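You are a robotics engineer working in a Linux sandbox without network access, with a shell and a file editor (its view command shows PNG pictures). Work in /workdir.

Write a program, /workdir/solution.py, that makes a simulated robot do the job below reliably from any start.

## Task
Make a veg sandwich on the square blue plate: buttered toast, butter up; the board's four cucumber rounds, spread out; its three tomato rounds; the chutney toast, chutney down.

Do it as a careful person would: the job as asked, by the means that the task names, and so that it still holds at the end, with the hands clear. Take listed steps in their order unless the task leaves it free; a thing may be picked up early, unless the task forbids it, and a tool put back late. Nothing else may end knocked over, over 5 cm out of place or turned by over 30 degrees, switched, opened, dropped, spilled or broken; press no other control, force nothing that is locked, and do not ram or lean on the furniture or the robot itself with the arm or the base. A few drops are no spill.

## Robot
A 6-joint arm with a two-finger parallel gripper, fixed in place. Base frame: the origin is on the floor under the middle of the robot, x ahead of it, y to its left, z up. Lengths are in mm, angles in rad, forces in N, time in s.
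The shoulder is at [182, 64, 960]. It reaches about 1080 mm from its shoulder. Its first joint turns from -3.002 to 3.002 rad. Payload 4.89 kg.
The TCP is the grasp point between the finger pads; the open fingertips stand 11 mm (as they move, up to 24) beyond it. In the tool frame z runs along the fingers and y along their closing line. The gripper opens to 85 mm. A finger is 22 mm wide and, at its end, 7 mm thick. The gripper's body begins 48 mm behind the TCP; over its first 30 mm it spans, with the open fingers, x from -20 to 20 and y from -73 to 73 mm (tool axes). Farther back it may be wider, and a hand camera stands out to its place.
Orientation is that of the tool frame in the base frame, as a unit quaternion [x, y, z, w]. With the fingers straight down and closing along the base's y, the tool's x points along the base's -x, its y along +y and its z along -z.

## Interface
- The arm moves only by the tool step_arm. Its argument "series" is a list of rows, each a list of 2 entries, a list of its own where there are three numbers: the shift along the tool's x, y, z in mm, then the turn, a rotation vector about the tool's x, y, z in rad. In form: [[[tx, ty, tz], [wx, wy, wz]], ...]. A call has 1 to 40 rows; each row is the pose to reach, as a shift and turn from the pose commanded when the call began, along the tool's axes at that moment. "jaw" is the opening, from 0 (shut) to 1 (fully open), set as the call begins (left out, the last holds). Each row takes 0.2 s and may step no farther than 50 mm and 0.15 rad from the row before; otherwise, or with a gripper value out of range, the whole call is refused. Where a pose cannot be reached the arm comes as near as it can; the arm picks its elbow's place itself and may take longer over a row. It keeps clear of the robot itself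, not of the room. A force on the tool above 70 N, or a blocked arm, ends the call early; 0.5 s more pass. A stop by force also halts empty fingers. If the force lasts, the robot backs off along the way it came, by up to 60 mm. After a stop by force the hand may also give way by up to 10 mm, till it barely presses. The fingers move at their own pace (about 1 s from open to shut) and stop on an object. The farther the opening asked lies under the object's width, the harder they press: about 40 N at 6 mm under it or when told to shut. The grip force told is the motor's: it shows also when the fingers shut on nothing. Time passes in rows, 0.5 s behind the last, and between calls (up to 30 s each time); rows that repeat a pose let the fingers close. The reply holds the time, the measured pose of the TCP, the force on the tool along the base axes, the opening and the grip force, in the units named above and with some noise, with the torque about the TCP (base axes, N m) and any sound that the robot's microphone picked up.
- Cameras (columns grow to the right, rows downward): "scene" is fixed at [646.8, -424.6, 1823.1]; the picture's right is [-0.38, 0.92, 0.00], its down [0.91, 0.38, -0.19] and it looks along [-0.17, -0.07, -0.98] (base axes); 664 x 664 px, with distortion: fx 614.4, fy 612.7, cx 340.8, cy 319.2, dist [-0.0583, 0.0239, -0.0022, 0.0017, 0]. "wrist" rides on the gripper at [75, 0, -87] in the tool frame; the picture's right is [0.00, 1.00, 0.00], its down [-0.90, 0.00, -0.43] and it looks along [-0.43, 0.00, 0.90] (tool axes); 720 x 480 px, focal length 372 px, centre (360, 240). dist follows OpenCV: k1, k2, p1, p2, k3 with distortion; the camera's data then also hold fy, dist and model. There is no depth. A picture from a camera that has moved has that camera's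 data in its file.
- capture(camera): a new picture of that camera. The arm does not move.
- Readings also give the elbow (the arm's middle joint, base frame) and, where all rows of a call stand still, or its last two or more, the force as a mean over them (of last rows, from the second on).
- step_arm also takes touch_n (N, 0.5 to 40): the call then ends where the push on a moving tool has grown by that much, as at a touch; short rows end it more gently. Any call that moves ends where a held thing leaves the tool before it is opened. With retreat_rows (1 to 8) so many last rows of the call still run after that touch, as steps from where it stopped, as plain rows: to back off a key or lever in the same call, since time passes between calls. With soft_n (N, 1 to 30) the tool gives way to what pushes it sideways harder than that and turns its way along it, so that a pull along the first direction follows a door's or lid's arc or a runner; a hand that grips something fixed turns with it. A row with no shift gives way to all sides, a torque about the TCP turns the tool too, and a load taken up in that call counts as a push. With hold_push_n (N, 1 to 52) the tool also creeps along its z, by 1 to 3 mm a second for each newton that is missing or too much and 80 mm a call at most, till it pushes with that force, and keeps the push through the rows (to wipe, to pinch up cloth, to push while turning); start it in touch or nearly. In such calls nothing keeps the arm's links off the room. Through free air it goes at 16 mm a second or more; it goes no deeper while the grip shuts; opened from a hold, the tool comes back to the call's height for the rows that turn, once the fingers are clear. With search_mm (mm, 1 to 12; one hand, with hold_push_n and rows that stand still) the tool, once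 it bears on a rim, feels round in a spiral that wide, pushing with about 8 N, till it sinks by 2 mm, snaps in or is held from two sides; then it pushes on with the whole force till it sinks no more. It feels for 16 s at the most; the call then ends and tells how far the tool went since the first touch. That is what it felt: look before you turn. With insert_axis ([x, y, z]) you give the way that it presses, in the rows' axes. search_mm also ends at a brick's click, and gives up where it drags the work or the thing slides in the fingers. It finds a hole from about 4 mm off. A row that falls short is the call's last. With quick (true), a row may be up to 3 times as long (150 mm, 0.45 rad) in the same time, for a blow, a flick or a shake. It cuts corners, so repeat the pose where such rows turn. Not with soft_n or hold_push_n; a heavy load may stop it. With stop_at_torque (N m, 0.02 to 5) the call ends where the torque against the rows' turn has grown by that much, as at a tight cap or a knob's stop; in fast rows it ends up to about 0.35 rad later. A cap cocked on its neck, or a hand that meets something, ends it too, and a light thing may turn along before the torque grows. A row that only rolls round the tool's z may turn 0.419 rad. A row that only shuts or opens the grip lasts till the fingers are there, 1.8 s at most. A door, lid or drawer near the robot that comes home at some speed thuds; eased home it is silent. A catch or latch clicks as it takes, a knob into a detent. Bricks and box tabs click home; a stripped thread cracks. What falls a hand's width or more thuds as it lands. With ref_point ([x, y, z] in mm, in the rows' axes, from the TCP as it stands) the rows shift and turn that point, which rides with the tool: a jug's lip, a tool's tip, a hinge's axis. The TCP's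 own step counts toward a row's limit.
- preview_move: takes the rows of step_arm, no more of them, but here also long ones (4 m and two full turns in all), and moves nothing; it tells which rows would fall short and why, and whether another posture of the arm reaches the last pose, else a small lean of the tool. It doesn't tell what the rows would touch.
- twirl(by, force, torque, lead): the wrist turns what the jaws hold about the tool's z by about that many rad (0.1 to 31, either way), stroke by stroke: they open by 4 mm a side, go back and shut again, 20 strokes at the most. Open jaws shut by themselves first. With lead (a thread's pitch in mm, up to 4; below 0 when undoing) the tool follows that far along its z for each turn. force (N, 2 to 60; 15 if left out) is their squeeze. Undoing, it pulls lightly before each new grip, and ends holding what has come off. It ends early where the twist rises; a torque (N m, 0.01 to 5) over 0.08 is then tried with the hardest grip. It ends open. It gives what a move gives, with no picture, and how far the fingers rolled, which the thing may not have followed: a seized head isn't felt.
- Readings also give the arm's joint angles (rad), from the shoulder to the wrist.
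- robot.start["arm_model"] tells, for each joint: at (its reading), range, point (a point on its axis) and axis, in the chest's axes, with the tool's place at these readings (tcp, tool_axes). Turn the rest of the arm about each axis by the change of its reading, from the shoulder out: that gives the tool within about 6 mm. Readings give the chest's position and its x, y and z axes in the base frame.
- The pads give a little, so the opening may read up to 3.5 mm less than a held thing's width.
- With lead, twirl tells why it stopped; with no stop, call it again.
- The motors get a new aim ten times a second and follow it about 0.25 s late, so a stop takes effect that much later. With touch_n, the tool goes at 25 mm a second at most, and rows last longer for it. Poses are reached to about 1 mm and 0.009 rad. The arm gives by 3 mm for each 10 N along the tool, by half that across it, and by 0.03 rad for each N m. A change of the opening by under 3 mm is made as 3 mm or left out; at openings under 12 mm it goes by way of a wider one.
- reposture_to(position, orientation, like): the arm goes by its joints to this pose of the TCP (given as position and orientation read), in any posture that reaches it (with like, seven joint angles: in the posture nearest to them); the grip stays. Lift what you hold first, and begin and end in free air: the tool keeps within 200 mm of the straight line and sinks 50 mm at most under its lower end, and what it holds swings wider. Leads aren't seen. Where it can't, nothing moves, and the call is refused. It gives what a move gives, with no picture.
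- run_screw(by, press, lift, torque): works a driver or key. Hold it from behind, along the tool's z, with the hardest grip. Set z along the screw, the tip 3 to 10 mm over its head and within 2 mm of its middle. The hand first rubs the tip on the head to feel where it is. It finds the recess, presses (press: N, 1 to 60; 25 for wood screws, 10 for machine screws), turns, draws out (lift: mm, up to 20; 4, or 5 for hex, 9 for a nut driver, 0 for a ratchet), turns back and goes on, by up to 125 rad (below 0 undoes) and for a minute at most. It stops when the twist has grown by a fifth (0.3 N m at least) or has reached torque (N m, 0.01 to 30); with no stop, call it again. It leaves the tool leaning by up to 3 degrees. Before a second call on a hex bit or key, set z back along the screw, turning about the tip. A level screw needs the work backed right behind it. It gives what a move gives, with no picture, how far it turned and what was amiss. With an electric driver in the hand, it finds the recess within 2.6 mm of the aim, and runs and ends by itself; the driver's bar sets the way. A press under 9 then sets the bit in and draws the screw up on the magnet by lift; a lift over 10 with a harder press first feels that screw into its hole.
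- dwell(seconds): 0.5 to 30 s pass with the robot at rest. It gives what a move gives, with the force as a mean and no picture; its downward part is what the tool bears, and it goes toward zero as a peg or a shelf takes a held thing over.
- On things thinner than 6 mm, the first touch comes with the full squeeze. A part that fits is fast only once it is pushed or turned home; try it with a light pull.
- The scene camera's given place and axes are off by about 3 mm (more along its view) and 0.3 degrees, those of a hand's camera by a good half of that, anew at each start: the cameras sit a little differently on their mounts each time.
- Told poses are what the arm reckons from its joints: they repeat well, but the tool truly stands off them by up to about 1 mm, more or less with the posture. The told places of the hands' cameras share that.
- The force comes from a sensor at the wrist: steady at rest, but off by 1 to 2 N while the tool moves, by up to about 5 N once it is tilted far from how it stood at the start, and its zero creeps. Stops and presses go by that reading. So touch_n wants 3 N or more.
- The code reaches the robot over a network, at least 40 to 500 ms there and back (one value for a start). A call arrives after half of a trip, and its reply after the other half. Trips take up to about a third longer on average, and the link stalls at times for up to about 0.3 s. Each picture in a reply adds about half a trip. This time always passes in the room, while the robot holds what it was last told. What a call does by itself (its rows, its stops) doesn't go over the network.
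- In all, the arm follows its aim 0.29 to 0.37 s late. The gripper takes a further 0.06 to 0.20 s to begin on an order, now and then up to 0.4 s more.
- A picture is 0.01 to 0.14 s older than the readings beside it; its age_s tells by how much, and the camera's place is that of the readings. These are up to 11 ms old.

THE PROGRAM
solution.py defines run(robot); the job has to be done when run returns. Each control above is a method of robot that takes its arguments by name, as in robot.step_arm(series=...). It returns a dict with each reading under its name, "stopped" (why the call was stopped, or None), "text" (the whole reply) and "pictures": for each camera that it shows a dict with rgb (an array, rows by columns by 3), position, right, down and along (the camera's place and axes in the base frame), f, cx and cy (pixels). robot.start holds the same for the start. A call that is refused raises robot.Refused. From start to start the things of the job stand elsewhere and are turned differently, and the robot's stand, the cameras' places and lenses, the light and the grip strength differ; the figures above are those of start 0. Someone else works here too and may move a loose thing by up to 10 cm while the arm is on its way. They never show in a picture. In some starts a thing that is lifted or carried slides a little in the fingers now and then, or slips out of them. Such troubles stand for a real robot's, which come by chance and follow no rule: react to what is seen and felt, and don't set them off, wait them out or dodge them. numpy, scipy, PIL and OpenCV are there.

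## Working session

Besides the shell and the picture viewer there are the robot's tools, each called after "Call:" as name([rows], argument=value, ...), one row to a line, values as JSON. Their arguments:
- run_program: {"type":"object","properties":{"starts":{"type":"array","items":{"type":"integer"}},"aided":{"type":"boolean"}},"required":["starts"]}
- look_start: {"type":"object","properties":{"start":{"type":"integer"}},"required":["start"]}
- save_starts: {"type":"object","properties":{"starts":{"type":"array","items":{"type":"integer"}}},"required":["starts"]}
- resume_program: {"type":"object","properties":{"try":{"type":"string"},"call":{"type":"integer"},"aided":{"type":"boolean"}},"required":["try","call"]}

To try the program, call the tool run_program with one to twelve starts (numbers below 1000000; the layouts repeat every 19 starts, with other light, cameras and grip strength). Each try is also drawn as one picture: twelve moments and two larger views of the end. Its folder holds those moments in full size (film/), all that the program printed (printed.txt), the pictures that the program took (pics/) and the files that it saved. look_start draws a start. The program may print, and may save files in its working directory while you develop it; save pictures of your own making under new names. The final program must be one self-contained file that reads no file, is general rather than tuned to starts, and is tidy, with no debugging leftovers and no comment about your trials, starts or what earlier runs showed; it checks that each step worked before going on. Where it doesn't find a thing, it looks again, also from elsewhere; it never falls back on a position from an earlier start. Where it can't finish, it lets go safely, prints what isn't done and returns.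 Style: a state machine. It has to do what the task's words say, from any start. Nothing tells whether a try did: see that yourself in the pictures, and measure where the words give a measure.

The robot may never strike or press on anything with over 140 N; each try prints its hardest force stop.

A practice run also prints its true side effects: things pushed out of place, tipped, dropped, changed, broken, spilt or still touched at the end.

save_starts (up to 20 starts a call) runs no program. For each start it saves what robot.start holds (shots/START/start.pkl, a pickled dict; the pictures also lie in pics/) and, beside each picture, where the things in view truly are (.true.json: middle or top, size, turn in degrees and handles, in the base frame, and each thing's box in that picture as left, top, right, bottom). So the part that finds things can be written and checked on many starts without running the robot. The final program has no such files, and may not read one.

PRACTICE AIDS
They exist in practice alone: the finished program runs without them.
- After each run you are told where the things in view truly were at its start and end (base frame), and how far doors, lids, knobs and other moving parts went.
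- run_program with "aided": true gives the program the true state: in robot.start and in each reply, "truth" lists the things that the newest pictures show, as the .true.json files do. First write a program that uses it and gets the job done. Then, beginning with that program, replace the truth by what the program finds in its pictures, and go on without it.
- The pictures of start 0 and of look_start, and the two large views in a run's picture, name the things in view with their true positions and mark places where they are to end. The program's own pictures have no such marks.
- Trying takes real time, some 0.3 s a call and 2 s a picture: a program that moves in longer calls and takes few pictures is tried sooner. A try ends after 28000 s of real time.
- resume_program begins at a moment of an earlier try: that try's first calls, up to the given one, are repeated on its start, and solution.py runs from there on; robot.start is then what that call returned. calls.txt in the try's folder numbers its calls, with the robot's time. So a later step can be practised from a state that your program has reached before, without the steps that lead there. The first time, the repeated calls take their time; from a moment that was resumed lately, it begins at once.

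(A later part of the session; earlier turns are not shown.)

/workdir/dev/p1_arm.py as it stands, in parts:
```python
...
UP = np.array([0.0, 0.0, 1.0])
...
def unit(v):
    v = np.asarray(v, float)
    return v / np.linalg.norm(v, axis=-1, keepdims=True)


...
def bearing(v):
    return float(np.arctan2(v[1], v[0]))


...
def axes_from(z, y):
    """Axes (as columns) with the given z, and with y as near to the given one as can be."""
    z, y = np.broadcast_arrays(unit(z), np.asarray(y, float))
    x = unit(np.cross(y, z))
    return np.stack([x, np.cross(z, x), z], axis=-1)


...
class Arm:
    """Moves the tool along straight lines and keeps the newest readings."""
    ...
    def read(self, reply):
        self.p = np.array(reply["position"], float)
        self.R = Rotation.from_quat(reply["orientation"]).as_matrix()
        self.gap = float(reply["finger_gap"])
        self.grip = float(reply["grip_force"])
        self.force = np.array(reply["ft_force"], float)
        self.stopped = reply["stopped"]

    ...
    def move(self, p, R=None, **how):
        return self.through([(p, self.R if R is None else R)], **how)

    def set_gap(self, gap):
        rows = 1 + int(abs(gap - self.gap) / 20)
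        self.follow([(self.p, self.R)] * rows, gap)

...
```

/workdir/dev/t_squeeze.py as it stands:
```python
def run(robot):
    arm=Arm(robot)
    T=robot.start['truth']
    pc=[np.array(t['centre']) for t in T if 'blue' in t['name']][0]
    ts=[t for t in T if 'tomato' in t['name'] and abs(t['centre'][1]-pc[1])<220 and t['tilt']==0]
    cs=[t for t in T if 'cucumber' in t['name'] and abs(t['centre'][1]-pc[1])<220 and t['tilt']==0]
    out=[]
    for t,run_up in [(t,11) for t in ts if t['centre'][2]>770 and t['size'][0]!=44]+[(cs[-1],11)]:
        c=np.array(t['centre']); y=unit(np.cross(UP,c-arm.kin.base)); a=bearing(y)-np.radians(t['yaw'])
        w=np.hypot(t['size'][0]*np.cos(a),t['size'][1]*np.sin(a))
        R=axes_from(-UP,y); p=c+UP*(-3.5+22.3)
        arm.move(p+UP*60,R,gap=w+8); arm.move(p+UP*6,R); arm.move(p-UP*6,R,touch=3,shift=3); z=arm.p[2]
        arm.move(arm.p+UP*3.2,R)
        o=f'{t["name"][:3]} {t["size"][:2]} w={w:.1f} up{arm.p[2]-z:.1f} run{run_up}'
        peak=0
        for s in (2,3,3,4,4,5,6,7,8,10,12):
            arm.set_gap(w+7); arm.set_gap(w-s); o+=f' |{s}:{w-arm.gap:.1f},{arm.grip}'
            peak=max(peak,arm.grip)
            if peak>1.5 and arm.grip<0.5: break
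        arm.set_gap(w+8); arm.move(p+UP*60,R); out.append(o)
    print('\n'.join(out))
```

Call:
run_program(starts=[22,34,12], aided=true)

```text
start 22: the program ran to its end; ended at 107 s after 84 calls; force stops 0; side effects: sw cucumber2 broken; sw tomato0 broken; picture: runs/007_start22/film.png
truly, at the start (base frame, mm): buttered toast middle [118.0, -464.0, 816.0], turned 176.0 degrees; cucumber round middle [729.0, -430.0, 775.0], turned -128.0 degrees; cucumber round middle [542.0, -550.0, 775.0], turned 63.0 degrees; cucumber round middle [537.0, -431.0, 775.0], turned 10.0 degrees; cucumber round middle [446.0, -458.0, 774.0], turned 171.0 degrees; tomato round middle [642.0, -534.0, 776.0], turned 163.0 degrees; tomato round middle [418.0, -545.0, 764.0], turned 170.0 degrees; tomato round middle [736.0, -574.0, 776.0], turned 88.0 degrees; chutney toast middle [114.0, -520.0, 816.0], turned 176.0 degrees; square blue plate middle [296.0, -468.0, 764.0], turned 2.0 degrees; pale wooden board middle [595.0, -495.0, 766.0], turned 180.0 degrees
truly, at the end (base frame, mm): buttered toast middle [118.0, -464.0, 816.0], turned 176.0 degrees; cucumber round middle [729.0, -430.0, 775.0], turned -128.0 degrees; cucumber round middle [542.0, -550.0, 775.0], turned 63.0 degrees; cucumber round middle [537.0, -430.0, 775.0], turned 10.0 degrees; cucumber round middle [445.0, -458.0, 773.0], turned 172.0 degrees; tomato round middle [642.0, -534.0, 776.0], turned 164.0 degrees; tomato round middle [418.0, -545.0, 764.0], turned 170.0 degrees; tomato round middle [736.0, -574.0, 776.0], turned 88.0 degrees; chutney toast middle [114.0, -520.0, 816.0], turned 176.0 degrees; square blue plate middle [296.0, -468.0, 764.0], turned 2.0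 degrees; pale wooden board middle [595.0, -495.0, 766.0], turned 180.0 degrees; steel bowl of green chutney middle [600.0, -672.0, 782.0], turned 0.0 degrees; block of soft butter middle [439.0, -715.0, 777.0]; steel butter dish middle [440.0, -715.0, 767.0], turned 0.0 degrees; sugar pot middle [845.0, -440.0, 781.0], turned -180.0 degrees; brass bowl middle [823.0, -550.0, 780.0], turned 180.0 degrees
tom [43.0, 45.0] w=44.6 up3.2 run3.3 |0.5:0.2,1.0 |1:0.6,1.0 |1.5:1.4,1.5 |2:2.2,3.2 |2.5:1.8,1.9 |3:2.6,3.6 |3.5:-0.2,1.2 |4:3.8,0.1
tom [44.0, 44.0] w=44.0 up1.8 run10 |0.5:0.0,0.1 |1:1.2,0.1 |1.5:1.2,0.0 |2:2.0,0.0 |2.5:2.0,0.0 |3:3.2,0.1 |3.5:3.2,0.1 |4:4.0,0.1 |4.5:4.0,0.0 |5:5.2,0.1 |6:6.0,0.1 |7:7.2,0.0 |8:8.0,0.2
tom [45.0, 43.0] w=44.2 up3.5 run3.3 |0.5:0.2,0.7 |1:0.6,1.4 |1.5:3.4,20.7 |2:1.8,0.0
cuc [40.0, 42.0] w=40.8 up3.2 run3.3 |0.5:0.4,0.0 |1:0.4,0.7 |1.5:0.8,1.2 |2:1.2,2.5 |2.5:-0.0,0.1

start 34: the program ran to its end; ended at 182 s after 112 calls; force stops 0; side effects: sw tomato0 broken; sw tomato2 broken; picture: runs/007_start34/film.png
truly, at the start (base frame, mm): buttered toast middle [153.0, -400.0, 816.0], turned -179.0 degrees; cucumber round middle [428.0, -507.0, 769.0], turned 45.0 degrees; cucumber round middle [544.0, -340.0, 763.0], turned 20.0 degrees; cucumber round middle [376.0, -360.0, 768.0], turned 6.0 degrees; cucumber round middle [462.0, -385.0, 775.0], turned -27.0 degrees; tomato round middle [739.0, -501.0, 776.0], turned 19.0 degrees; tomato round middle [641.0, -451.0, 776.0], turned 93.0 degrees; tomato round middle [660.0, -366.0, 776.0], turned 87.0 degrees; chutney toast middle [154.0, -456.0, 816.0], turned -179.0 degrees; square blue plate middle [340.0, -455.0, 764.0], turned 180.0 degrees; toast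 rack middle [154.0, -428.0, 784.0], turned -179.0 degrees; bread slice middle [232.0, -688.0, 786.0]; bread slice middle [230.0, -691.0, 773.0]; steel chutney spoon middle [79.0, -688.0, 766.0], turned 84.0 degrees; plate of spare bread middle [230.0, -690.0, 769.0], turned 40.0 degrees; block of soft butter middle [439.0, -665.0, 777.0]
truly, at the end (base frame, mm): buttered toast middle [153.0, -400.0, 816.0], turned -179.0 degrees; cucumber round middle [428.0, -507.0, 769.0], turned 45.0 degrees; cucumber round middle [544.0, -340.0, 763.0], turned 20.0 degrees; cucumber round middle [376.0, -360.0, 768.0], turned 6.0 degrees; cucumber round middle [462.0, -386.0, 775.0], turned -27.0 degrees; tomato round middle [739.0, -501.0, 776.0], turned 19.0 degrees; tomato round middle [642.0, -451.0, 776.0], turned 93.0 degrees; tomato round middle [660.0, -366.0, 776.0], turned 88.0 degrees; chutney toast middle [154.0, -456.0, 816.0], turned -179.0 degrees; square blue plate middle [340.0, -455.0, 764.0], turned 180.0 degrees; pale wooden board middle [595.0, -445.0, 766.0], turned 180.0 degrees; steel bowl of green chutney middle [600.0, -622.0, 782.0], turned 0.0 degrees; block of soft butter middle [439.0, -665.0, 777.0]; steel butter dish middle [440.0, -665.0, 767.0], turned 0.0 degrees; toast rack middle [154.0, -428.0, 784.0], turned -179.0 degrees; bread slice middle [232.0, -688.0, 786.0]
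tom [43.0, 45.0] w=43.7 up3.1 run3.3 |0.5:-0.2,1.4 |1:0.1,1.6 |1.5:0.5,2.5 |2:-0.2,5.9 |2.5:2.8,0.1
tom [44.0, 44.0] w=44.0 up3.1 run10 |0.5:0.4,0.2 |1:1.2,0.1 |1.5:1.2,0.0 |2:1.5,0.6 |2.5:2.1,1.0 |3:2.4,2.5 |3.5:2.4,2.7 |4:2.8,2.8 |4.5:3.1,3.7 |5:3.7,5.1 |6:3.7,5.9 |7:4.8,9.5 |8:5.1,9.2
tom [45.0, 43.0] w=44.6 up3.1 run3.3 |0.5:0.1,0.9 |1:1.0,1.4 |1.5:1.8,0.0 |2:1.4,0.0 |2.5:2.1,0.4 |3:3.0,0.4 |3.5:2.7,0.9 |4:2.1,0.2 |4.5:4.6,0.6 |5:4.6,0.1 |6:6.3,0.2 |7:6.6,1.4 |8:7.3,3.3
cuc [40.0, 42.0] w=41.8 up3.1 run3.3 |0.5:0.6,0.9 |1:0.2,0.3 |1.5:0.6,1.3 |2:0.6,1.8 |2.5:3.5,24.6 |3:1.5,3.5 |3.5:1.5,4.9 |4:1.8,6.2 |4.5:1.8,7.1 |5:2.2,8.4 |6:2.2,11.1 |7:2.9,15.9 |8:2.9,16.3

start 12: the program ran to its end; ended at 195 s after 118 calls; force stops 0; side effects: sw tomato0 broken; sw tomato2 broken; picture: runs/007_start12/film.png
truly, at the start (base frame, mm): buttered toast middle [166.0, -509.0, 816.0], turned -170.0 degrees; cucumber round middle [681.0, -413.0, 763.0], turned 137.0 degrees; cucumber round middle [588.0, -475.0, 775.0], turned -62.0 degrees; cucumber round middle [819.0, -456.0, 763.0], turned 168.0 degrees; cucumber round middle [285.0, -468.0, 769.0], turned -69.0 degrees; tomato round middle [744.0, -577.0, 776.0], turned 80.0 degrees; tomato round middle [645.0, -582.0, 776.0], turned -84.0 degrees; tomato round middle [565.0, -601.0, 776.0], turned -24.0 degrees; chutney toast middle [176.0, -564.0, 816.0], turned -170.0 degrees; square blue plate middle [363.0, -558.0, 764.0], turned 179.0 degrees; pale wooden board middle [645.0, -545.0, 766.0], turned 180.0 degrees; sugar pot middle [895.0, -490.0, 781.0], turned -180.0 degrees
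truly, at the end (base frame, mm): buttered toast middle [166.0, -509.0, 816.0], turned -170.0 degrees; cucumber round middle [681.0, -413.0, 763.0], turned 137.0 degrees; cucumber round middle [588.0, -475.0, 775.0], turned -62.0 degrees; cucumber round middle [819.0, -456.0, 763.0], turned 169.0 degrees; cucumber round middle [285.0, -468.0, 769.0], turned -69.0 degrees; tomato round middle [744.0, -577.0, 776.0], turned 80.0 degrees; tomato round middle [644.0, -582.0, 776.0], turned -84.0 degrees; tomato round middle [565.0, -601.0, 776.0], turned -25.0 degrees; chutney toast middle [176.0, -564.0, 816.0], turned -170.0 degrees; square blue plate middle [363.0, -558.0, 764.0], turned 179.0 degrees; sugar pot middle [895.0, -490.0, 781.0], turned -180.0 degrees; brass bowl middle [873.0, -600.0, 780.0], turned 180.0 degrees; brass tumbler middle [986.0, -490.0, 797.0], turned -180.0 degrees; pale wooden board middle [645.0, -545.0, 766.0], turned -180.0 degrees; filter lid middle [1081.0, -490.0, 773.0], turned 180.0 degrees; small steel dip bowl middle [900.0, -712.0, 778.0], turned 0.0 degrees
tom [43.0, 45.0] w=43.5 up3.1 run3.3 |0.5:0.2,0.0 |1:1.0,0.7 |1.5:0.6,0.1 |2:1.4,1.0 |2.5:2.2,1.5 |3:2.5,2.4 |3.5:2.9,2.6 |4:3.7,0.1
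tom [44.0, 44.0] w=44.0 up3.1 run10 |0.5:0.7,0.0 |1:0.7,0.0 |1.5:1.5,1.5 |2:1.1,1.0 |2.5:1.9,1.3 |3:2.7,1.1 |3.5:3.0,1.9 |4:3.0,3.0 |4.5:3.4,3.7 |5:3.4,3.4 |6:4.2,6.1 |7:5.4,7.6 |8:5.8,7.7
tom [45.0, 43.0] w=43.4 up3.1 run3.3 |0.5:0.5,0.1 |1:0.5,0.0 |1.5:0.9,1.1 |2:1.7,1.0 |2.5:2.4,0.1 |3:2.4,0.0 |3.5:3.6,0.1 |4:3.6,0.0 |4.5:4.8,0.0 |5:4.8,0.1 |6:5.6,0.4 |7:6.7,0.2 |8:7.9,0.0
cuc [40.0, 42.0] w=41.8 up2.3 run3.3 |0.5:0.1,0.1 |1:0.5,1.0 |1.5:0.8,1.7 |2:1.2,2.6 |2.5:1.2,3.9 |3:1.2,3.4 |3.5:1.6,5.5 |4:2.0,7.0 |4.5:2.0,7.9 |5:2.4,8.1 |6:3.2,11.3 |7:4.0,15.6 |8:4.7,16.8
```

```bash
cd /workdir
python3 - <<'EOF'
s=open('dev/t_squeeze.py').read()
s=s.replace("list(zip(ts,(3.3,10,3.3)))+[(cs[-1],3.3)]","[(t,11) for t in ts if t['centre'][2]>770 and t['size'][0]!=44]+[(cs[-1],11)]")
s=s.replace("(0.5,1,1.5,2,2.5,3,3.5,4,4.5,5,6,7,8)","(2,3,3,4,4,5,6,7,8,10,12)")
s=s.replace("arm.set_gap(w-s+run_up)","arm.set_gap(w+7)")
open('dev/t_squeeze.py','w').write(s)
EOF
cat dev/p1_arm.py dev/p2_view.py dev/t_squeeze.py > solution.py
```

```text
(no output)
```

Call:
run_program(starts=[22,30,12], aided=true)

```text
start 22: the program ran to its end; ended at 53 s after 44 calls; force stops 0; side effects: sw tomato0 broken; sw tomato2 broken; picture: runs/008_start22/film.png
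truly, at the start (base frame, mm): buttered toast middle [118.0, -464.0, 816.0], turned 176.0 degrees; cucumber round middle [729.0, -430.0, 775.0], turned -128.0 degrees; cucumber round middle [542.0, -550.0, 775.0], turned 63.0 degrees; cucumber round middle [537.0, -431.0, 775.0], turned 10.0 degrees; cucumber round middle [446.0, -458.0, 774.0], turned 171.0 degrees; tomato round middle [642.0, -534.0, 776.0], turned 163.0 degrees; tomato round middle [418.0, -545.0, 764.0], turned 170.0 degrees; tomato round middle [736.0, -574.0, 776.0], turned 88.0 degrees; chutney toast middle [114.0, -520.0, 816.0], turned 176.0 degrees; square blue plate middle [296.0, -468.0, 764.0], turned 2.0 degrees; pale wooden board middle [595.0, -495.0, 766.0], turned 180.0 degrees
truly, at the end (base frame, mm): buttered toast middle [118.0, -464.0, 816.0], turned 176.0 degrees; cucumber round middle [729.0, -430.0, 775.0], turned -128.0 degrees; cucumber round middle [542.0, -550.0, 775.0], turned 63.0 degrees; cucumber round middle [537.0, -430.0, 775.0], turned 10.0 degrees; cucumber round middle [445.0, -458.0, 773.0], turned 172.0 degrees; tomato round middle [641.0, -533.0, 776.0], turned 164.0 degrees; tomato round middle [418.0, -545.0, 764.0], turned 170.0 degrees; tomato round middle [736.0, -574.0, 776.0], turned 88.0 degrees; chutney toast middle [114.0, -520.0, 816.0], turned 176.0 degrees; square blue plate middle [296.0, -468.0, 764.0], turned 2.0 degrees; pale wooden board middle [595.0, -495.0, 766.0], turned 180.0 degrees; steel bowl of green chutney middle [600.0, -672.0, 782.0], turned 0.0 degrees; block of soft butter middle [439.0, -715.0, 777.0]; steel butter dish middle [440.0, -715.0, 767.0], turned 0.0 degrees; sugar pot middle [845.0, -440.0, 781.0], turned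 -180.0 degrees; brass bowl middle [823.0, -550.0, 780.0], turned 180.0 degrees
tom [43.0, 45.0] w=44.6 up3.3 run11 |2:1.4,2.1 |3:2.6,3.8 |3:2.6,4.4 |4:3.8,0.2
tom [45.0, 43.0] w=44.2 up3.1 run11 |2:1.8,3.2 |3:2.2,3.5 |3:2.6,5.7 |4:2.6,4.5 |4:2.6,4.0 |5:4.2,0.1
cuc [40.0, 42.0] w=40.8 up3.0 run11 |2:4.4,27.8 |3:2.8,0.9 |3:2.8,0.4

start 30: the program ran to its end; ended at 73 s after 56 calls; force stops 0; side effects: sw cucumber3 broken; sw tomato0 broken; picture: runs/008_start30/film.png
truly, at the start (base frame, mm): buttered toast middle [139.0, -367.0, 816.0], turned 177.0 degrees; cucumber round middle [560.0, -411.0, 775.0], turned -172.0 degrees; cucumber round middle [750.0, -403.0, 771.0], turned -126.0 degrees; cucumber round middle [386.0, -349.0, 763.0], turned -126.0 degrees; cucumber round middle [515.0, -502.0, 775.0], turned -35.0 degrees; tomato round middle [670.0, -482.0, 776.0], turned 44.0 degrees; tomato round middle [400.0, -519.0, 769.0], turned -61.0 degrees; tomato round middle [509.0, -340.0, 764.0], turned 82.0 degrees; chutney toast middle [136.0, -423.0, 816.0], turned 177.0 degrees; square blue plate middle [307.0, -459.0, 764.0], turned -180.0 degrees; bread slice middle [232.0, -688.0, 786.0]; bread slice middle [230.0, -691.0, 773.0]; plate of spare bread middle [230.0, -690.0, 769.0], turned 40.0 degrees; block of soft butter middle [439.0, -665.0, 777.0]; toast rack middle [137.0, -395.0, 784.0], turned 177.0 degrees; steel butter dish middle [440.0, -665.0, 767.0], turned 0.0 degrees
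truly, at the end (base frame, mm): buttered toast middle [139.0, -367.0, 816.0], turned 177.0 degrees; cucumber round middle [560.0, -411.0, 775.0], turned -172.0 degrees; cucumber round middle [751.0, -403.0, 771.0], turned -126.0 degrees; cucumber round middle [386.0, -349.0, 763.0], turned -126.0 degrees; cucumber round middle [515.0, -502.0, 775.0], turned -35.0 degrees; tomato round middle [669.0, -481.0, 776.0], turned 44.0 degrees; tomato round middle [400.0, -519.0, 769.0], turned -61.0 degrees; tomato round middle [509.0, -340.0, 764.0], turned 82.0 degrees; chutney toast middle [136.0, -423.0, 816.0], turned 177.0 degrees; square blue plate middle [307.0, -459.0, 764.0], turned -180.0 degrees; pale wooden board middle [595.0, -445.0, 766.0], turned -180.0 degrees; steel bowl of green chutney middle [600.0, -622.0, 782.0], turned 0.0 degrees; block of soft butter middle [439.0, -665.0, 777.0]; steel butter dish middle [440.0, -665.0, 767.0], turned 0.0 degrees; brass bowl middle [823.0, -500.0, 780.0], turned 180.0 degrees; bread slice middle [232.0, -688.0, 786.0]
tom [43.0, 45.0] w=43.0 up3.1 run11 |2:1.0,0.9 |3:1.7,2.9 |3:1.7,2.8 |4:2.1,3.8 |4:2.1,3.7 |5:3.1,5.9 |6:3.5,6.2 |7:4.2,7.2 |8:5.9,7.5 |10:6.6,8.6 |12:8.7,9.8
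cuc [40.0, 42.0] w=41.9 up3.2 run11 |2:1.0,1.6 |3:2.0,3.6 |3:1.7,3.7 |4:2.0,3.8 |4:2.4,4.7 |5:2.4,7.3 |6:2.7,10.4 |7:3.1,10.4 |8:3.1,13.4 |10:4.5,16.2 |12:5.9,15.5

start 12: the program ran to its end; ended at 74 s after 46 calls; force stops 0; side effects: sw cucumber2 broken; sw tomato0 broken; sw tomato2 broken; picture: runs/008_start12/film.png
truly, at the start (base frame, mm): buttered toast middle [166.0, -509.0, 816.0], turned -170.0 degrees; cucumber round middle [681.0, -413.0, 763.0], turned 137.0 degrees; cucumber round middle [588.0, -475.0, 775.0], turned -62.0 degrees; cucumber round middle [819.0, -456.0, 763.0], turned 168.0 degrees; cucumber round middle [285.0, -468.0, 769.0], turned -69.0 degrees; tomato round middle [744.0, -577.0, 776.0], turned 80.0 degrees; tomato round middle [645.0, -582.0, 776.0], turned -84.0 degrees; tomato round middle [565.0, -601.0, 776.0], turned -24.0 degrees; chutney toast middle [176.0, -564.0, 816.0], turned -170.0 degrees; square blue plate middle [363.0, -558.0, 764.0], turned 179.0 degrees; pale wooden board middle [645.0, -545.0, 766.0], turned 180.0 degrees; sugar pot middle [895.0, -490.0, 781.0], turned -180.0 degrees
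truly, at the end (base frame, mm): buttered toast middle [166.0, -509.0, 816.0], turned -170.0 degrees; cucumber round middle [681.0, -413.0, 763.0], turned 137.0 degrees; cucumber round middle [588.0, -475.0, 775.0], turned -62.0 degrees; cucumber round middle [819.0, -456.0, 763.0], turned 169.0 degrees; cucumber round middle [285.0, -468.0, 769.0], turned -69.0 degrees; tomato round middle [744.0, -577.0, 776.0], turned 80.0 degrees; tomato round middle [645.0, -582.0, 776.0], turned -84.0 degrees; tomato round middle [564.0, -601.0, 776.0], turned -25.0 degrees; chutney toast middle [176.0, -564.0, 816.0], turned -170.0 degrees; square blue plate middle [363.0, -558.0, 764.0], turned 179.0 degrees; sugar pot middle [895.0, -490.0, 781.0], turned -180.0 degrees; brass bowl middle [873.0, -600.0, 780.0], turned 180.0 degrees; brass tumbler middle [986.0, -490.0, 797.0], turned -180.0 degrees; pale wooden board middle [645.0, -545.0, 766.0], turned 180.0 degrees; filter lid middle [1081.0, -490.0, 773.0], turned 180.0 degrees; small steel dip bowl middle [900.0, -712.0, 778.0], turned 0.0 degrees
tom [43.0, 45.0] w=43.5 up3.1 run11 |2:1.8,1.0 |3:2.2,1.9 |3:5.3,20.7 |4:3.7,0.0
tom [45.0, 43.0] w=43.4 up3.3 run11 |2:1.7,1.2 |3:2.8,3.1 |3:2.4,2.1 |4:5.2,18.5 |4:3.6,0.0
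cuc [40.0, 42.0] w=41.8 up3.2 run11 |2:1.2,2.7 |3:1.6,4.9 |3:1.6,5.8 |4:2.4,9.0 |4:3.6,0.0
```

```bash
cd /workdir
cat > dev/t_jaw.py <<'EOF'
def run(robot):
    Z=[[0,0,0],[0,0,0]]
    log=[]
    t=[0]
    def call(rows,g=None):
        r=robot.step_arm(series=rows,**({} if g is None else {'jaw':g/85}))
        dt=r['time_s']-t[0]; t[0]=r['time_s']
        return f"{r['finger_gap']-(g or 0):+.1f}/{r['grip_force']}/{dt:.1f}"
    for name,rows in (('one',[Z]),('four',[Z]*4),('moving',[[[0,0,0.6],[0,0,0]],Z])):
        for hi,lo in ((51,41),(45,41)):
            o=[]
            for k in range(14):
                a=call(rows,hi); b=call(rows,lo); 
                o.append(a.split('/')[0]+' '+b)
            log.append(f'{name} {hi}->{lo}: '+' | '.join(o))
    open('jaw.txt','w').write('\n'.join(log))
EOF
cat dev/p1_arm.py dev/t_jaw.py > solution.py
```

```text
(no output)
```

Call:
run_program(starts=[12])

```text
start 12: the program ran to its end; ended at 286 s after 168 calls; force stops 0; side effects: none; picture: runs/009_start12/film.png
truly, at the start (base frame, mm): buttered toast middle [166.0, -509.0, 816.0], turned -170.0 degrees; cucumber round middle [681.0, -413.0, 763.0], turned 137.0 degrees; cucumber round middle [588.0, -475.0, 775.0], turned -62.0 degrees; cucumber round middle [819.0, -456.0, 763.0], turned 168.0 degrees; cucumber round middle [285.0, -468.0, 769.0], turned -69.0 degrees; tomato round middle [744.0, -577.0, 776.0], turned 80.0 degrees; tomato round middle [645.0, -582.0, 776.0], turned -84.0 degrees; tomato round middle [565.0, -601.0, 776.0], turned -24.0 degrees; chutney toast middle [176.0, -564.0, 816.0], turned -170.0 degrees; square blue plate middle [363.0, -558.0, 764.0], turned 179.0 degrees; pale wooden board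 middle [645.0, -545.0, 766.0], turned 180.0 degrees; sugar pot middle [895.0, -490.0, 781.0], turned -180.0 degrees
truly, at the end (base frame, mm): buttered toast middle [166.0, -509.0, 816.0], turned -170.0 degrees; cucumber round middle [681.0, -413.0, 763.0], turned 137.0 degrees; cucumber round middle [588.0, -475.0, 775.0], turned -62.0 degrees; cucumber round middle [819.0, -456.0, 763.0], turned 168.0 degrees; cucumber round middle [285.0, -468.0, 769.0], turned -69.0 degrees; tomato round middle [744.0, -577.0, 776.0], turned 80.0 degrees; tomato round middle [645.0, -582.0, 776.0], turned -84.0 degrees; tomato round middle [565.0, -601.0, 776.0], turned -24.0 degrees; chutney toast middle [176.0, -564.0, 816.0], turned -170.0 degrees; square blue plate middle [363.0, -558.0, 764.0], turned 179.0 degrees; pale wooden board middle [645.0, -545.0, 766.0], turned 180.0 degrees; sugar pot middle [895.0, -490.0, 781.0], turned -180.0 degrees
```

```bash
cd /workdir; cat $(ls -d runs/* | tail -1)/jaw.txt; echo; for s in 12 22; do awk '{printf "%s ", $2-p; p=$2}' runs/008_start$s/calls.txt; echo; done
```

```text
one 51->41: +0.1 +0.3/0.0/1.6 | +0.1 +0.3/0.1/1.4 | +0.1 +0.3/0.1/1.7 | +0.1 +0.3/0.2/1.6 | +0.1 +0.3/0.0/1.4 | +0.1 +0.3/0.0/1.6 | +0.1 +0.3/0.1/1.8 | +0.1 +0.3/0.0/1.4 | +0.1 +0.3/0.1/1.5 | +0.1 +0.3/0.1/1.3 | +0.1 +0.3/0.1/1.5 | +0.1 +0.3/0.0/1.6 | +0.1 +0.3/0.0/1.7 | +0.1 +0.3/0.1/1.6
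one 45->41: +0.2 +0.3/0.2/1.4 | +0.2 +0.3/0.1/1.4 | +0.2 +0.3/0.0/1.4 | +0.2 +0.3/0.1/1.3 | +0.2 +0.3/0.0/1.4 | +0.2 +0.3/0.1/1.4 | +0.2 +0.3/0.1/1.3 | +0.2 +0.3/0.0/1.3 | +0.2 +0.3/0.1/1.4 | +0.2 +0.3/0.0/1.4 | +0.2 +0.3/0.0/1.4 | +0.2 +0.3/0.0/1.4 | +0.2 +0.3/0.0/1.4 | +0.2 +0.3/0.0/1.4
four 51->41: +0.1 +0.3/0.0/2.0 | +0.1 +0.3/0.1/2.2 | +0.1 +0.3/0.0/2.2 | +0.1 +0.3/0.0/2.0 | +0.1 +0.3/0.1/2.2 | +0.1 +0.3/0.0/2.0 | +0.1 +0.3/0.1/2.0 | +0.1 +0.3/0.0/1.9 | +0.1 +0.3/0.0/2.0 | +0.1 +0.3/0.1/2.0 | +0.1 +0.3/0.0/2.0 | +0.1 +0.3/0.1/2.2 | +0.1 +0.3/0.1/2.0 | +0.1 +0.3/0.1/2.2
four 45->41: +0.2 +0.3/0.1/2.0 | +0.2 +0.3/0.1/2.1 | +0.2 +0.3/0.2/2.0 | +0.2 +0.3/0.0/2.0 | +0.2 +0.3/0.1/2.0 | +0.2 +0.3/0.0/2.0 | +0.2 +0.3/0.1/2.0 | +0.2 +0.3/0.0/2.1 | +0.2 +0.3/0.1/1.8 | +0.2 +0.3/0.1/2.0 | +0.2 +0.3/0.0/2.0 | +0.2 +0.3/0.0/2.0 | +0.2 +0.3/0.0/2.1 | +0.2 +0.3/0.0/2.0
moving 51->41: +0.1 +0.3/0.1/1.6 | +0.1 +0.3/0.2/1.8 | +0.1 +0.3/0.0/1.7 | +0.1 +0.3/0.0/1.9 | +0.1 +0.3/0.0/1.8 | +0.1 +0.3/0.1/1.6 | +0.1 +0.3/0.1/1.8 | +0.1 +0.3/0.1/1.9 | +0.1 +0.3/0.1/1.6 | +0.1 +0.3/0.1/1.6 | +0.1 +0.3/0.1/1.5 | +0.1 +0.3/0.0/1.6 | +0.1 +0.3/0.1/1.6 | +0.1 +0.3/0.1/1.6
moving 45->41: +0.2 +0.3/0.2/1.6 | +0.2 +0.3/0.0/1.6 | +0.2 +0.3/0.1/1.6 | +0.2 +0.3/0.1/1.6 | +0.2 +0.3/0.0/1.6 | +0.2 +0.3/0.2/1.5 | +0.2 +0.3/0.1/1.6 | +0.2 +0.3/0.0/1.6 | +0.2 +0.3/0.1/1.6 | +0.2 +0.3/0.1/1.7 | +0.2 +0.3/0.0/1.6 | +0.2 +0.3/0.0/1.6 | +0.2 +0.3/0.0/1.6 | +0.2 +0.3/0.1/1.6
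2.7 1.4 2 1.2 1.2 1.6 1.4 1.6 1.5 1.5 1.4 1.6 1.4 1.4 2.2 1.4 2.2 1.2 1.2 1.8 1.5 1.6 1.6 1.6 1.4 1.4 1.6 1.4 1.6 1.4 3.4 2.2 1.9 1.3 1.8 1.4 1.4 1.7 1.6 1.5 1.5 1.6 1.5 1.4 1.5 1.4 
2.7 1 1.7 0.8 0.9 1.2 1 1.1 1 1.1 1.2 1.7 1.2 1 1.3 1 1.5 0.8 0.9 1 1.3 1.2 1.1 1 1.3 1.2 1.1 1 1.1 2 1.2 1.1 2.1 1.1 1.4 0.9 0.8 1.1 1.2 1.1 1.2 1 1.1 1.1 
```

```bash
cd /workdir
cat > dev/t_jaw2.py <<'EOF'
def run(robot):
    arm=Arm(robot); log=[]
    T=robot.start['truth']
    Z=[[0,0,0],[0,0,0]]
    def rd(r,w): return f"{w-r['finger_gap']:.1f}/{r['grip_force']}"
    def jaw(g,rows):
        arm.asked=g
        r=robot.step_arm(series=rows,jaw=g/85); arm.read(r); return r
    ts=[t for t in T if 'round' in t['name'] and t['tilt']==0 and t['centre'][2]>770]
    for t in ts:
        c=np.array(t['centre']); y=unit(np.cross(UP,c-arm.kin.base)); a=bearing(y)-np.radians(t['yaw'])
        w=np.hypot(t['size'][0]*np.cos(a),t['size'][1]*np.sin(a))
        R=axes_from(-UP,y); p=c+UP*(-3.5+22.3)
        arm.move(p+UP*60,R,gap=w+9); arm.move(p+UP*6,R); arm.move(p-UP*6,R,touch=3,shift=3)
        arm.move(arm.p+UP*3.2,R)
        o=f'{t["name"][:3]} {t["size"][:2]} w={w:.1f}: '
        o+=rd(jaw(w-2.5,[Z]),w)+' dwell '
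        o+=' '.join(rd(robot.dwell(seconds=0.5),w) for k in range(8))
        for name,rows in (('long',[Z]*6),('moving',[[[0,0,-0.3],[0,0,0]],Z]),('one',[Z])):
            o+=f'\n    {name}: '
            for k in range(6):
                jaw(w+9,[Z]); o+=rd(jaw(w-2.5,rows),w)+'>'+rd(robot.dwell(seconds=0.5),w)+' '
        arm.set_gap(w+9); arm.move(p+UP*80,R); log.append(o)
    c=np.array([845,-440,781.]); R=axes_from(-UP,np.cross(UP,c-arm.kin.base))
    arm.move(c+UP*100,R,gap=85); arm.move(c+UP*20,R,touch=5)
    r=jaw(30,[Z]*3); w=r['finger_gap']; o=f'pot {w} {r["grip_force"]}: '
    for s in (-3,-2,-1,0,1,2,3,5):
        jaw(w+10,[Z]); o+=f' |{s}: '+rd(jaw(w-s,[Z]),w)+' '+' '.join(rd(robot.dwell(seconds=0.5),w) for k in range(3))
    log.append(o); arm.set_gap(85); arm.move(c+UP*100,R)
    open('jaw.txt','w').write('\n'.join(log))
EOF
cat dev/p1_arm.py dev/t_jaw2.py > solution.py
```

```text
(no output)
```

Call:
run_program(starts=[22], aided=true)

```text
start 22: the program ran to its end; ended at 483 s after 390 calls; force stops 0; side effects: sw tomato0 broken; picture: runs/010_start22/film.png
truly, at the start (base frame, mm): buttered toast middle [118.0, -464.0, 816.0], turned 176.0 degrees; cucumber round middle [729.0, -430.0, 775.0], turned -128.0 degrees; cucumber round middle [542.0, -550.0, 775.0], turned 63.0 degrees; cucumber round middle [537.0, -431.0, 775.0], turned 10.0 degrees; cucumber round middle [446.0, -458.0, 774.0], turned 171.0 degrees; tomato round middle [642.0, -534.0, 776.0], turned 163.0 degrees; tomato round middle [418.0, -545.0, 764.0], turned 170.0 degrees; tomato round middle [736.0, -574.0, 776.0], turned 88.0 degrees; chutney toast middle [114.0, -520.0, 816.0], turned 176.0 degrees; square blue plate middle [296.0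, -468.0, 764.0], turned 2.0 degrees; pale wooden board middle [595.0, -495.0, 766.0], turned 180.0 degrees
truly, at the end (base frame, mm): buttered toast middle [118.0, -464.0, 816.0], turned 176.0 degrees; cucumber round middle [729.0, -430.0, 775.0], turned -129.0 degrees; cucumber round middle [542.0, -550.0, 775.0], turned 63.0 degrees; cucumber round middle [537.0, -430.0, 775.0], turned 10.0 degrees; cucumber round middle [444.0, -458.0, 772.0], turned 172.0 degrees; tomato round middle [642.0, -534.0, 776.0], turned 163.0 degrees; tomato round middle [418.0, -545.0, 764.0], turned 170.0 degrees; tomato round middle [736.0, -575.0, 776.0], turned 88.0 degrees; chutney toast middle [114.0, -520.0, 816.0], turned 176.0 degrees; square blue plate middle [296.0, -468.0, 764.0], turned 2.0 degrees; sugar pot middle [845.0, -439.0, 781.0], turned -180.0 degrees; brass tumbler middle [936.0, -440.0, 797.0], turned -180.0 degrees; brass bowl middle [823.0, -550.0, 780.0], turned 180.0 degrees; filter lid middle [1031.0, -440.0, 773.0], turned 180.0 degrees; teak coffee stand middle [1023.0, -555.0, 769.0], turned 180.0 degrees; small steel dip bowl middle [850.0, -662.0, 778.0], turned 0.0 degrees
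```

```bash
cd /workdir; cat $(ls -d runs/* | tail -1)/jaw.txt
```

```text
cuc [41.0, 41.0] w=41.0: 1.0/4.1 dwell 1.0/4.6 1.0/4.0 1.0/3.9 1.0/4.2 1.0/4.4 1.0/4.4 1.0/4.2 1.0/3.7
    long: 1.0/4.2>1.0/3.9 1.0/4.0>1.0/3.5 1.0/3.8>1.0/4.1 1.0/3.8>1.0/3.7 1.0/4.2>1.0/3.8 1.0/3.7>1.0/4.1 
    moving: 1.0/4.1>1.0/4.2 1.0/4.3>1.0/3.6 1.0/4.0>1.0/3.8 1.0/3.9>1.0/3.7 1.0/3.8>1.0/4.0 1.0/4.2>1.0/4.0 
    one: 1.0/4.2>1.0/3.7 1.0/3.8>1.0/3.4 1.0/4.1>1.0/4.6 1.0/3.9>1.0/4.3 1.0/3.8>1.0/3.7 1.0/3.7>1.0/3.9 
cuc [41.0, 41.0] w=41.0: 1.8/1.8 dwell 1.8/1.8 1.8/1.9 1.8/2.2 1.8/2.4 1.8/2.2 1.8/2.1 1.8/2.1 1.8/2.1
    long: 2.2/0.0>2.2/0.1 2.2/0.0>2.2/0.0 2.2/0.0>2.2/0.2 2.2/0.0>2.2/0.1 2.2/0.0>2.2/0.1 2.2/0.0>2.2/0.0 
    moving: 2.2/0.1>2.2/0.0 2.2/0.1>2.2/0.0 2.2/0.1>2.2/0.1 2.2/0.1>2.2/0.0 2.2/0.1>2.2/0.0 2.2/0.0>2.2/0.0 
    one: 2.2/0.1>2.2/0.1 2.2/0.0>2.2/0.1 2.2/0.1>2.2/0.1 2.2/0.0>2.2/0.0 2.2/0.1>2.2/0.0 2.2/0.1>2.2/0.1 
cuc [40.0, 42.0] w=40.8: 3.2/17.1 dwell 2.4/1.6 2.4/1.3 2.4/1.2 2.4/1.8 2.4/1.3 2.4/1.7 2.4/1.0 2.4/1.7
    long: 2.0/1.1>2.0/0.7 2.0/0.6>2.0/0.3 1.6/0.8>1.6/0.9 2.4/1.5>2.4/1.6 2.0/1.2>2.0/1.1 2.0/0.6>2.0/0.7 
    moving: 1.6/0.3>1.6/1.0 2.4/1.7>2.4/1.5 2.0/1.1>2.0/0.7 2.0/0.7>2.0/0.4 1.6/0.6>1.6/0.2 2.4/1.8>2.4/1.3 
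    one: 2.0/1.1>2.0/0.7 2.0/0.9>2.0/0.2 1.6/0.3>2.0/0.1 2.4/1.3>2.4/2.0 2.0/1.3>2.0/1.3 2.0/0.8>2.0/0.8 
tom [43.0, 45.0] w=44.6: 1.8/2.5 dwell 1.8/2.6 1.8/2.5 1.8/2.2 1.8/3.0 1.8/2.5 1.8/1.9 1.8/3.0 1.8/2.2
    long: 2.2/4.3>2.2/3.6 1.8/2.3>1.8/3.1 2.2/4.0>2.2/3.5 1.8/2.4>1.8/2.4 2.2/0.1>2.2/0.0 2.2/0.2>2.2/0.1 
    moving: 2.2/0.0>2.2/0.1 2.2/0.0>2.2/0.1 2.2/0.1>2.2/0.0 2.2/0.0>2.2/0.0 2.2/0.1>2.2/0.0 2.2/0.0>2.2/0.0 
    one: 2.2/0.1>2.2/0.0 2.2/0.1>2.2/0.1 2.2/0.1>2.2/0.0 2.2/0.0>2.2/0.1 2.2/0.1>2.2/0.0 2.2/0.1>2.2/0.1 
tom [45.0, 43.0] w=44.2: 2.2/4.3 dwell 2.2/3.9 2.2/4.1 2.2/4.1 2.2/3.9 2.2/3.6 2.2/3.2 2.2/4.1 2.2/4.1
    long: 1.8/2.8>1.8/2.5 2.2/3.7>2.2/2.8 2.2/3.0>2.2/3.9 1.4/2.5>1.4/2.4 1.8/2.4>1.8/2.4 1.8/3.3>1.8/4.2 
    moving: 1.8/3.7>1.8/3.3 2.2/4.0>2.2/3.7 1.8/3.0>1.8/2.6 2.2/4.2>2.2/4.1 1.8/2.7>1.4/2.4 1.8/3.0>1.8/4.1 
    one: 2.2/3.5>2.2/3.3 2.2/3.6>2.2/4.1 1.8/2.7>1.8/2.4 2.2/3.8>2.2/3.3 1.8/2.2>1.8/3.2 1.8/3.3>1.8/3.8 
pot 51.6 40.5:  |-3: -2.8/0.0 -2.8/0.0 -2.8/0.0 -2.8/0.0 |-2: -2.0/0.0 -2.0/0.1 -2.0/0.0 -2.0/0.1 |-1: -0.8/0.0 -0.8/0.1 -0.8/0.1 -0.8/0.1 |0: 0.0/0.0 0.0/0.1 0.0/0.1 0.0/0.1 |1: 0.0/3.3 0.0/3.1 0.0/2.8 0.0/3.4 |2: 0.0/18.6 0.0/18.5 0.0/19.3 0.0/19.2 |3: 0.0/18.5 0.0/19.1 0.0/18.5 0.0/19.1 |5: 0.0/24.6 0.0/24.2 0.0/24.7 0.0/24.4
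```

```bash
cd /workdir
cat > dev/t_jaw2.py <<'EOF'
def run(robot):
    arm=Arm(robot); log=[]
    T=robot.start['truth']
    Z=[[0,0,0],[0,0,0]]
    def rd(r,w): return f"{w-r['finger_gap']:.1f}/{r['grip_force']:.0f}"
    def jaw(g,rows):
        arm.asked=g
        r=robot.step_arm(series=rows,jaw=g/85); arm.read(r); return r
    ts=[t for t in T if 'round' in t['name'] and t['tilt']==0 and t['centre'][2]>770]
    for t in ts:
        c=np.array(t['centre']); y=unit(np.cross(UP,c-arm.kin.base)); a=bearing(y)-np.radians(t['yaw'])
        w=np.hypot(t['size'][0]*np.cos(a),t['size'][1]*np.sin(a))
        R=axes_from(-UP,y); p=c+UP*(-3.5+22.3)
        arm.move(p+UP*60,R,gap=w+9); arm.move(p+UP*6,R); arm.move(p-UP*6,R,touch=3,shift=3); p0=arm.p
        o=f'{t["name"][:3]} {t["size"][:2]} w={w:.1f} z0={p0[2]}'
        for up in (5.5,1.0):
            arm.move(p0+UP*up,R); o+=f'\n   up {arm.p[2]-p0[2]:.1f}: '
            peak=0
            for k in range(14 if up>3 else 5):
                r=jaw(w-3.5,[Z]); o+=rd(r,w)+(f'F{r["ft_force"][2]:.0f}' if k==0 else '')+' '; jaw(w+9,[Z])
        arm.move(p+UP*80,R); log.append(o)
    open('jaw.txt','w').write('\n'.join(log))
EOF
cat dev/p1_arm.py dev/t_jaw2.py > solution.py
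```

```text
(no output)
```

Call:
run_program(starts=[22,12], aided=true)

```text
start 22: the program ran to its end; ended at 266 s after 220 calls; force stops 0; side effects: sw cucumber1 broken; sw tomato2 broken; picture: runs/011_start22/film.png
truly, at the start (base frame, mm): buttered toast middle [118.0, -464.0, 816.0], turned 176.0 degrees; cucumber round middle [729.0, -430.0, 775.0], turned -128.0 degrees; cucumber round middle [542.0, -550.0, 775.0], turned 63.0 degrees; cucumber round middle [537.0, -431.0, 775.0], turned 10.0 degrees; cucumber round middle [446.0, -458.0, 774.0], turned 171.0 degrees; tomato round middle [642.0, -534.0, 776.0], turned 163.0 degrees; tomato round middle [418.0, -545.0, 764.0], turned 170.0 degrees; tomato round middle [736.0, -574.0, 776.0], turned 88.0 degrees; chutney toast middle [114.0, -520.0, 816.0], turned 176.0 degrees; square blue plate middle [296.0, -468.0, 764.0], turned 2.0 degrees; pale wooden board middle [595.0, -495.0, 766.0], turned 180.0 degrees
truly, at the end (base frame, mm): buttered toast middle [118.0, -464.0, 816.0], turned 176.0 degrees; cucumber round middle [729.0, -430.0, 775.0], turned -128.0 degrees; cucumber round middle [542.0, -550.0, 775.0], turned 63.0 degrees; cucumber round middle [538.0, -430.0, 775.0], turned 10.0 degrees; cucumber round middle [443.0, -458.0, 772.0], turned 172.0 degrees; tomato round middle [642.0, -533.0, 776.0], turned 163.0 degrees; tomato round middle [418.0, -545.0, 764.0], turned 170.0 degrees; tomato round middle [736.0, -574.0, 776.0], turned 88.0 degrees; chutney toast middle [114.0, -520.0, 816.0], turned 176.0 degrees; square blue plate middle [296.0, -468.0, 764.0], turned 2.0 degrees; brass bowl middle [823.0, -550.0, 780.0], turned 180.0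 degrees; small steel dip bowl middle [850.0, -662.0, 778.0], turned 0.0 degrees; steel bowl of green chutney middle [600.0, -672.0, 782.0], turned 0.0 degrees; pale wooden board middle [595.0, -495.0, 766.0], turned -180.0 degrees; sugar pot middle [845.0, -440.0, 781.0], turned -180.0 degrees; brass tumbler middle [936.0, -440.0, 797.0], turned -180.0 degrees

start 12: the program ran to its end; ended at 273 s after 176 calls; force stops 0; side effects: sw cucumber1 broken; sw tomato1 broken; sw tomato2 broken; picture: runs/011_start12/film.png
truly, at the start (base frame, mm): buttered toast middle [166.0, -509.0, 816.0], turned -170.0 degrees; cucumber round middle [681.0, -413.0, 763.0], turned 137.0 degrees; cucumber round middle [588.0, -475.0, 775.0], turned -62.0 degrees; cucumber round middle [819.0, -456.0, 763.0], turned 168.0 degrees; cucumber round middle [285.0, -468.0, 769.0], turned -69.0 degrees; tomato round middle [744.0, -577.0, 776.0], turned 80.0 degrees; tomato round middle [645.0, -582.0, 776.0], turned -84.0 degrees; tomato round middle [565.0, -601.0, 776.0], turned -24.0 degrees; chutney toast middle [176.0, -564.0, 816.0], turned -170.0 degrees; square blue plate middle [363.0, -558.0, 764.0], turned 179.0 degrees; pale wooden board middle [645.0, -545.0, 766.0], turned 180.0 degrees; sugar pot middle [895.0, -490.0, 781.0], turned -180.0 degrees
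truly, at the end (base frame, mm): buttered toast middle [166.0, -509.0, 816.0], turned -170.0 degrees; cucumber round middle [589.0, -474.0, 775.0], turned -62.0 degrees; cucumber round middle [819.0, -456.0, 763.0], turned 168.0 degrees; cucumber round middle [285.0, -468.0, 769.0], turned -69.0 degrees; tomato round middle [743.0, -577.0, 776.0], turned 78.0 degrees; tomato round middle [645.0, -582.0, 776.0], turned -84.0 degrees; tomato round middle [565.0, -601.0, 776.0], turned -24.0 degrees; chutney toast middle [176.0, -564.0, 816.0], turned -170.0 degrees; square blue plate middle [363.0, -558.0, 764.0], turned 179.0 degrees; pale wooden board middle [645.0, -545.0, 766.0], turned -180.0 degrees; steel bowl of green chutney middle [650.0, -722.0, 782.0], turned 0.0 degrees; block of soft butter middle [489.0, -765.0, 777.0]; steel butter dish middle [490.0, -765.0, 767.0], turned 0.0 degrees; brass bowl middle [873.0, -600.0, 780.0], turned 180.0 degrees; bread slice middle [282.0, -788.0, 786.0]; bread slice middle [280.0, -791.0, 773.0]
```

```bash
cd /workdir; for d in $(ls -d runs/* | tail -2); do cat $d/jaw.txt; echo; done
```

```text
cuc [41.0, 41.0] w=41.0 z0=792.5
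   up 5.1: 1.6/5F1 1.6/5 1.6/4 1.6/5 1.6/4 1.6/4 2.4/7 1.6/5 1.6/4 1.6/5 1.6/4 1.6/4 1.6/4 2.4/6 
   up 1.4: 1.6/5F3 1.6/5 3.2/20 3.2/1 3.2/0 
tom [43.0, 45.0] w=43.5 z0=792.0
   up 5.3: 2.5/2F1 3.3/4 2.5/3 3.3/4 2.5/2 3.3/4 2.5/2 3.3/4 2.5/3 3.3/4 2.9/3 3.3/3 2.5/2 2.9/4 
   up 0.9: 2.5/2F3 2.9/4 2.5/2 3.3/4 2.5/3 
tom [44.0, 44.0] w=44.0 z0=792.0
   up 5.3: 2.7/2F1 3.0/0 3.0/0 3.0/0 3.0/0 3.0/0 3.0/0 3.0/0 3.0/0 3.0/0 3.0/0 3.0/0 3.0/0 3.0/0 
   up 1.3: 2.7/0F3 2.7/0 3.4/0 3.8/0 3.8/0 
tom [45.0, 43.0] w=43.4 z0=792.0
   up 5.0: 6.7/27F1 3.2/0 3.2/0 3.2/0 3.2/0 3.2/0 3.2/0 3.2/0 3.2/0 3.2/0 3.2/0 3.2/0 3.2/0 3.2/0 
   up 0.4: 3.2/0F3 3.2/0 3.2/0 3.2/0 3.2/0 
cuc [41.0, 41.0] w=41.0 z0=792.9
   up 5.1: 1.4/6F1 1.0/1 2.6/3 3.0/1 2.6/1 3.0/2 2.6/1 2.6/1 3.0/2 2.6/0 3.0/2 2.6/1 2.6/1 3.0/1 
   up 1.8: 2.6/1F1 3.0/2 2.6/1 2.6/1 3.0/3 
cuc [41.0, 41.0] w=41.0 z0=793.0
   up 5.8: 2.6/5F0 2.6/5 2.6/6 3.8/18 1.4/0 3.4/0 3.4/0 3.4/0 3.4/0 3.4/0 3.4/0 3.4/0 3.4/0 3.4/0 
   up 0.9: 3.4/1F2 3.4/0 3.4/0 3.4/0 3.4/0 
cuc [40.0, 42.0] w=40.8 z0=792.9
   up 5.8: 3.2/18F0 2.8/0 3.2/2 3.2/1 2.8/1 3.2/2 3.2/1 2.8/1 3.2/2 3.2/1 2.8/1 3.2/2 3.2/1 2.8/1 
   up 1.0: 3.2/3F3 2.8/2 3.2/2 2.8/1 2.8/1 
tom [43.0, 45.0] w=44.6 z0=792.3
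   up 5.3: 2.2/4F1 2.6/4 2.2/3 2.6/4 2.6/4 2.6/4 2.6/4 2.6/4 2.6/4 2.6/4 2.6/4 2.6/4 2.6/4 2.6/4 
   up 0.4: 2.2/4F4 2.2/4 2.2/4 2.2/4 2.2/4 
tom [45.0, 43.0] w=44.2 z0=788.4
   up 5.5: 3.8/20F1 3.8/0 3.8/0 3.8/0 3.8/0 3.8/0 3.8/0 3.8/0 3.8/0 3.8/0 3.8/0 3.8/0 3.8/0 3.8/0 
   up 1.5: 3.8/0F1 3.8/0 3.8/0 3.8/0 3.8/0 
```

```bash
cd /workdir
cat > dev/t_jaw2.py <<'EOF'
def run(robot):
    arm=Arm(robot); log=[]
    T=robot.start['truth']
    ts=[t for t in T if 'round' in t['name'] and t['tilt']==0 and t['centre'][2]>770]
    for i,t in enumerate(ts):
        c=np.array(t['centre']); y=unit(np.cross(UP,c-arm.kin.base)); a=bearing(y)-np.radians(t['yaw'])
        w=np.hypot(t['size'][0]*np.cos(a),t['size'][1]*np.sin(a))
        R=axes_from(-UP,y); p=c+UP*(-3.5+22.3)
        arm.move(p+UP*60,R,gap=w+9); arm.move(p+UP*6,R); arm.move(p-UP*6,R,touch=3,shift=3); p0=arm.p
        o=f'{t["name"][:3]} {t["size"][:2]} w={w:.1f} z0={p0[2]}'
        for k in range(3):
            arm.move(p0+UP*3.2,R); t0=robot.dwell(seconds=0.5)['time_s']
            r=robot.twirl(by=(-0.1,-0.6,-3.)[k],force=3,lead=-1.0); arm.read(r); arm.asked=None
            o+=f'\n   {w-arm.gap:.1f}/{arm.grip} dz {arm.p[2]-p0[2]:.1f} dt {r["time_s"]-t0:.1f} '+' '.join(l for l in r['text'].split('\n') if l.split(':')[0] not in ('time_s','position','orientation','ft_force','torque','finger_gap','grip_force','joint angles','elbow','chest position','chest axes') and 'joints allow' not in l)[:150]
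            arm.move(np.r_[arm.p[:2],p0[2]+3.5]); arm.set_gap(w+9)
        arm.move(p+UP*80,R); log.append(o)
    open('jaw.txt','w').write('\n'.join(log))
EOF
cat dev/p1_arm.py dev/t_jaw2.py > solution.py
```

```text
(no output)
```

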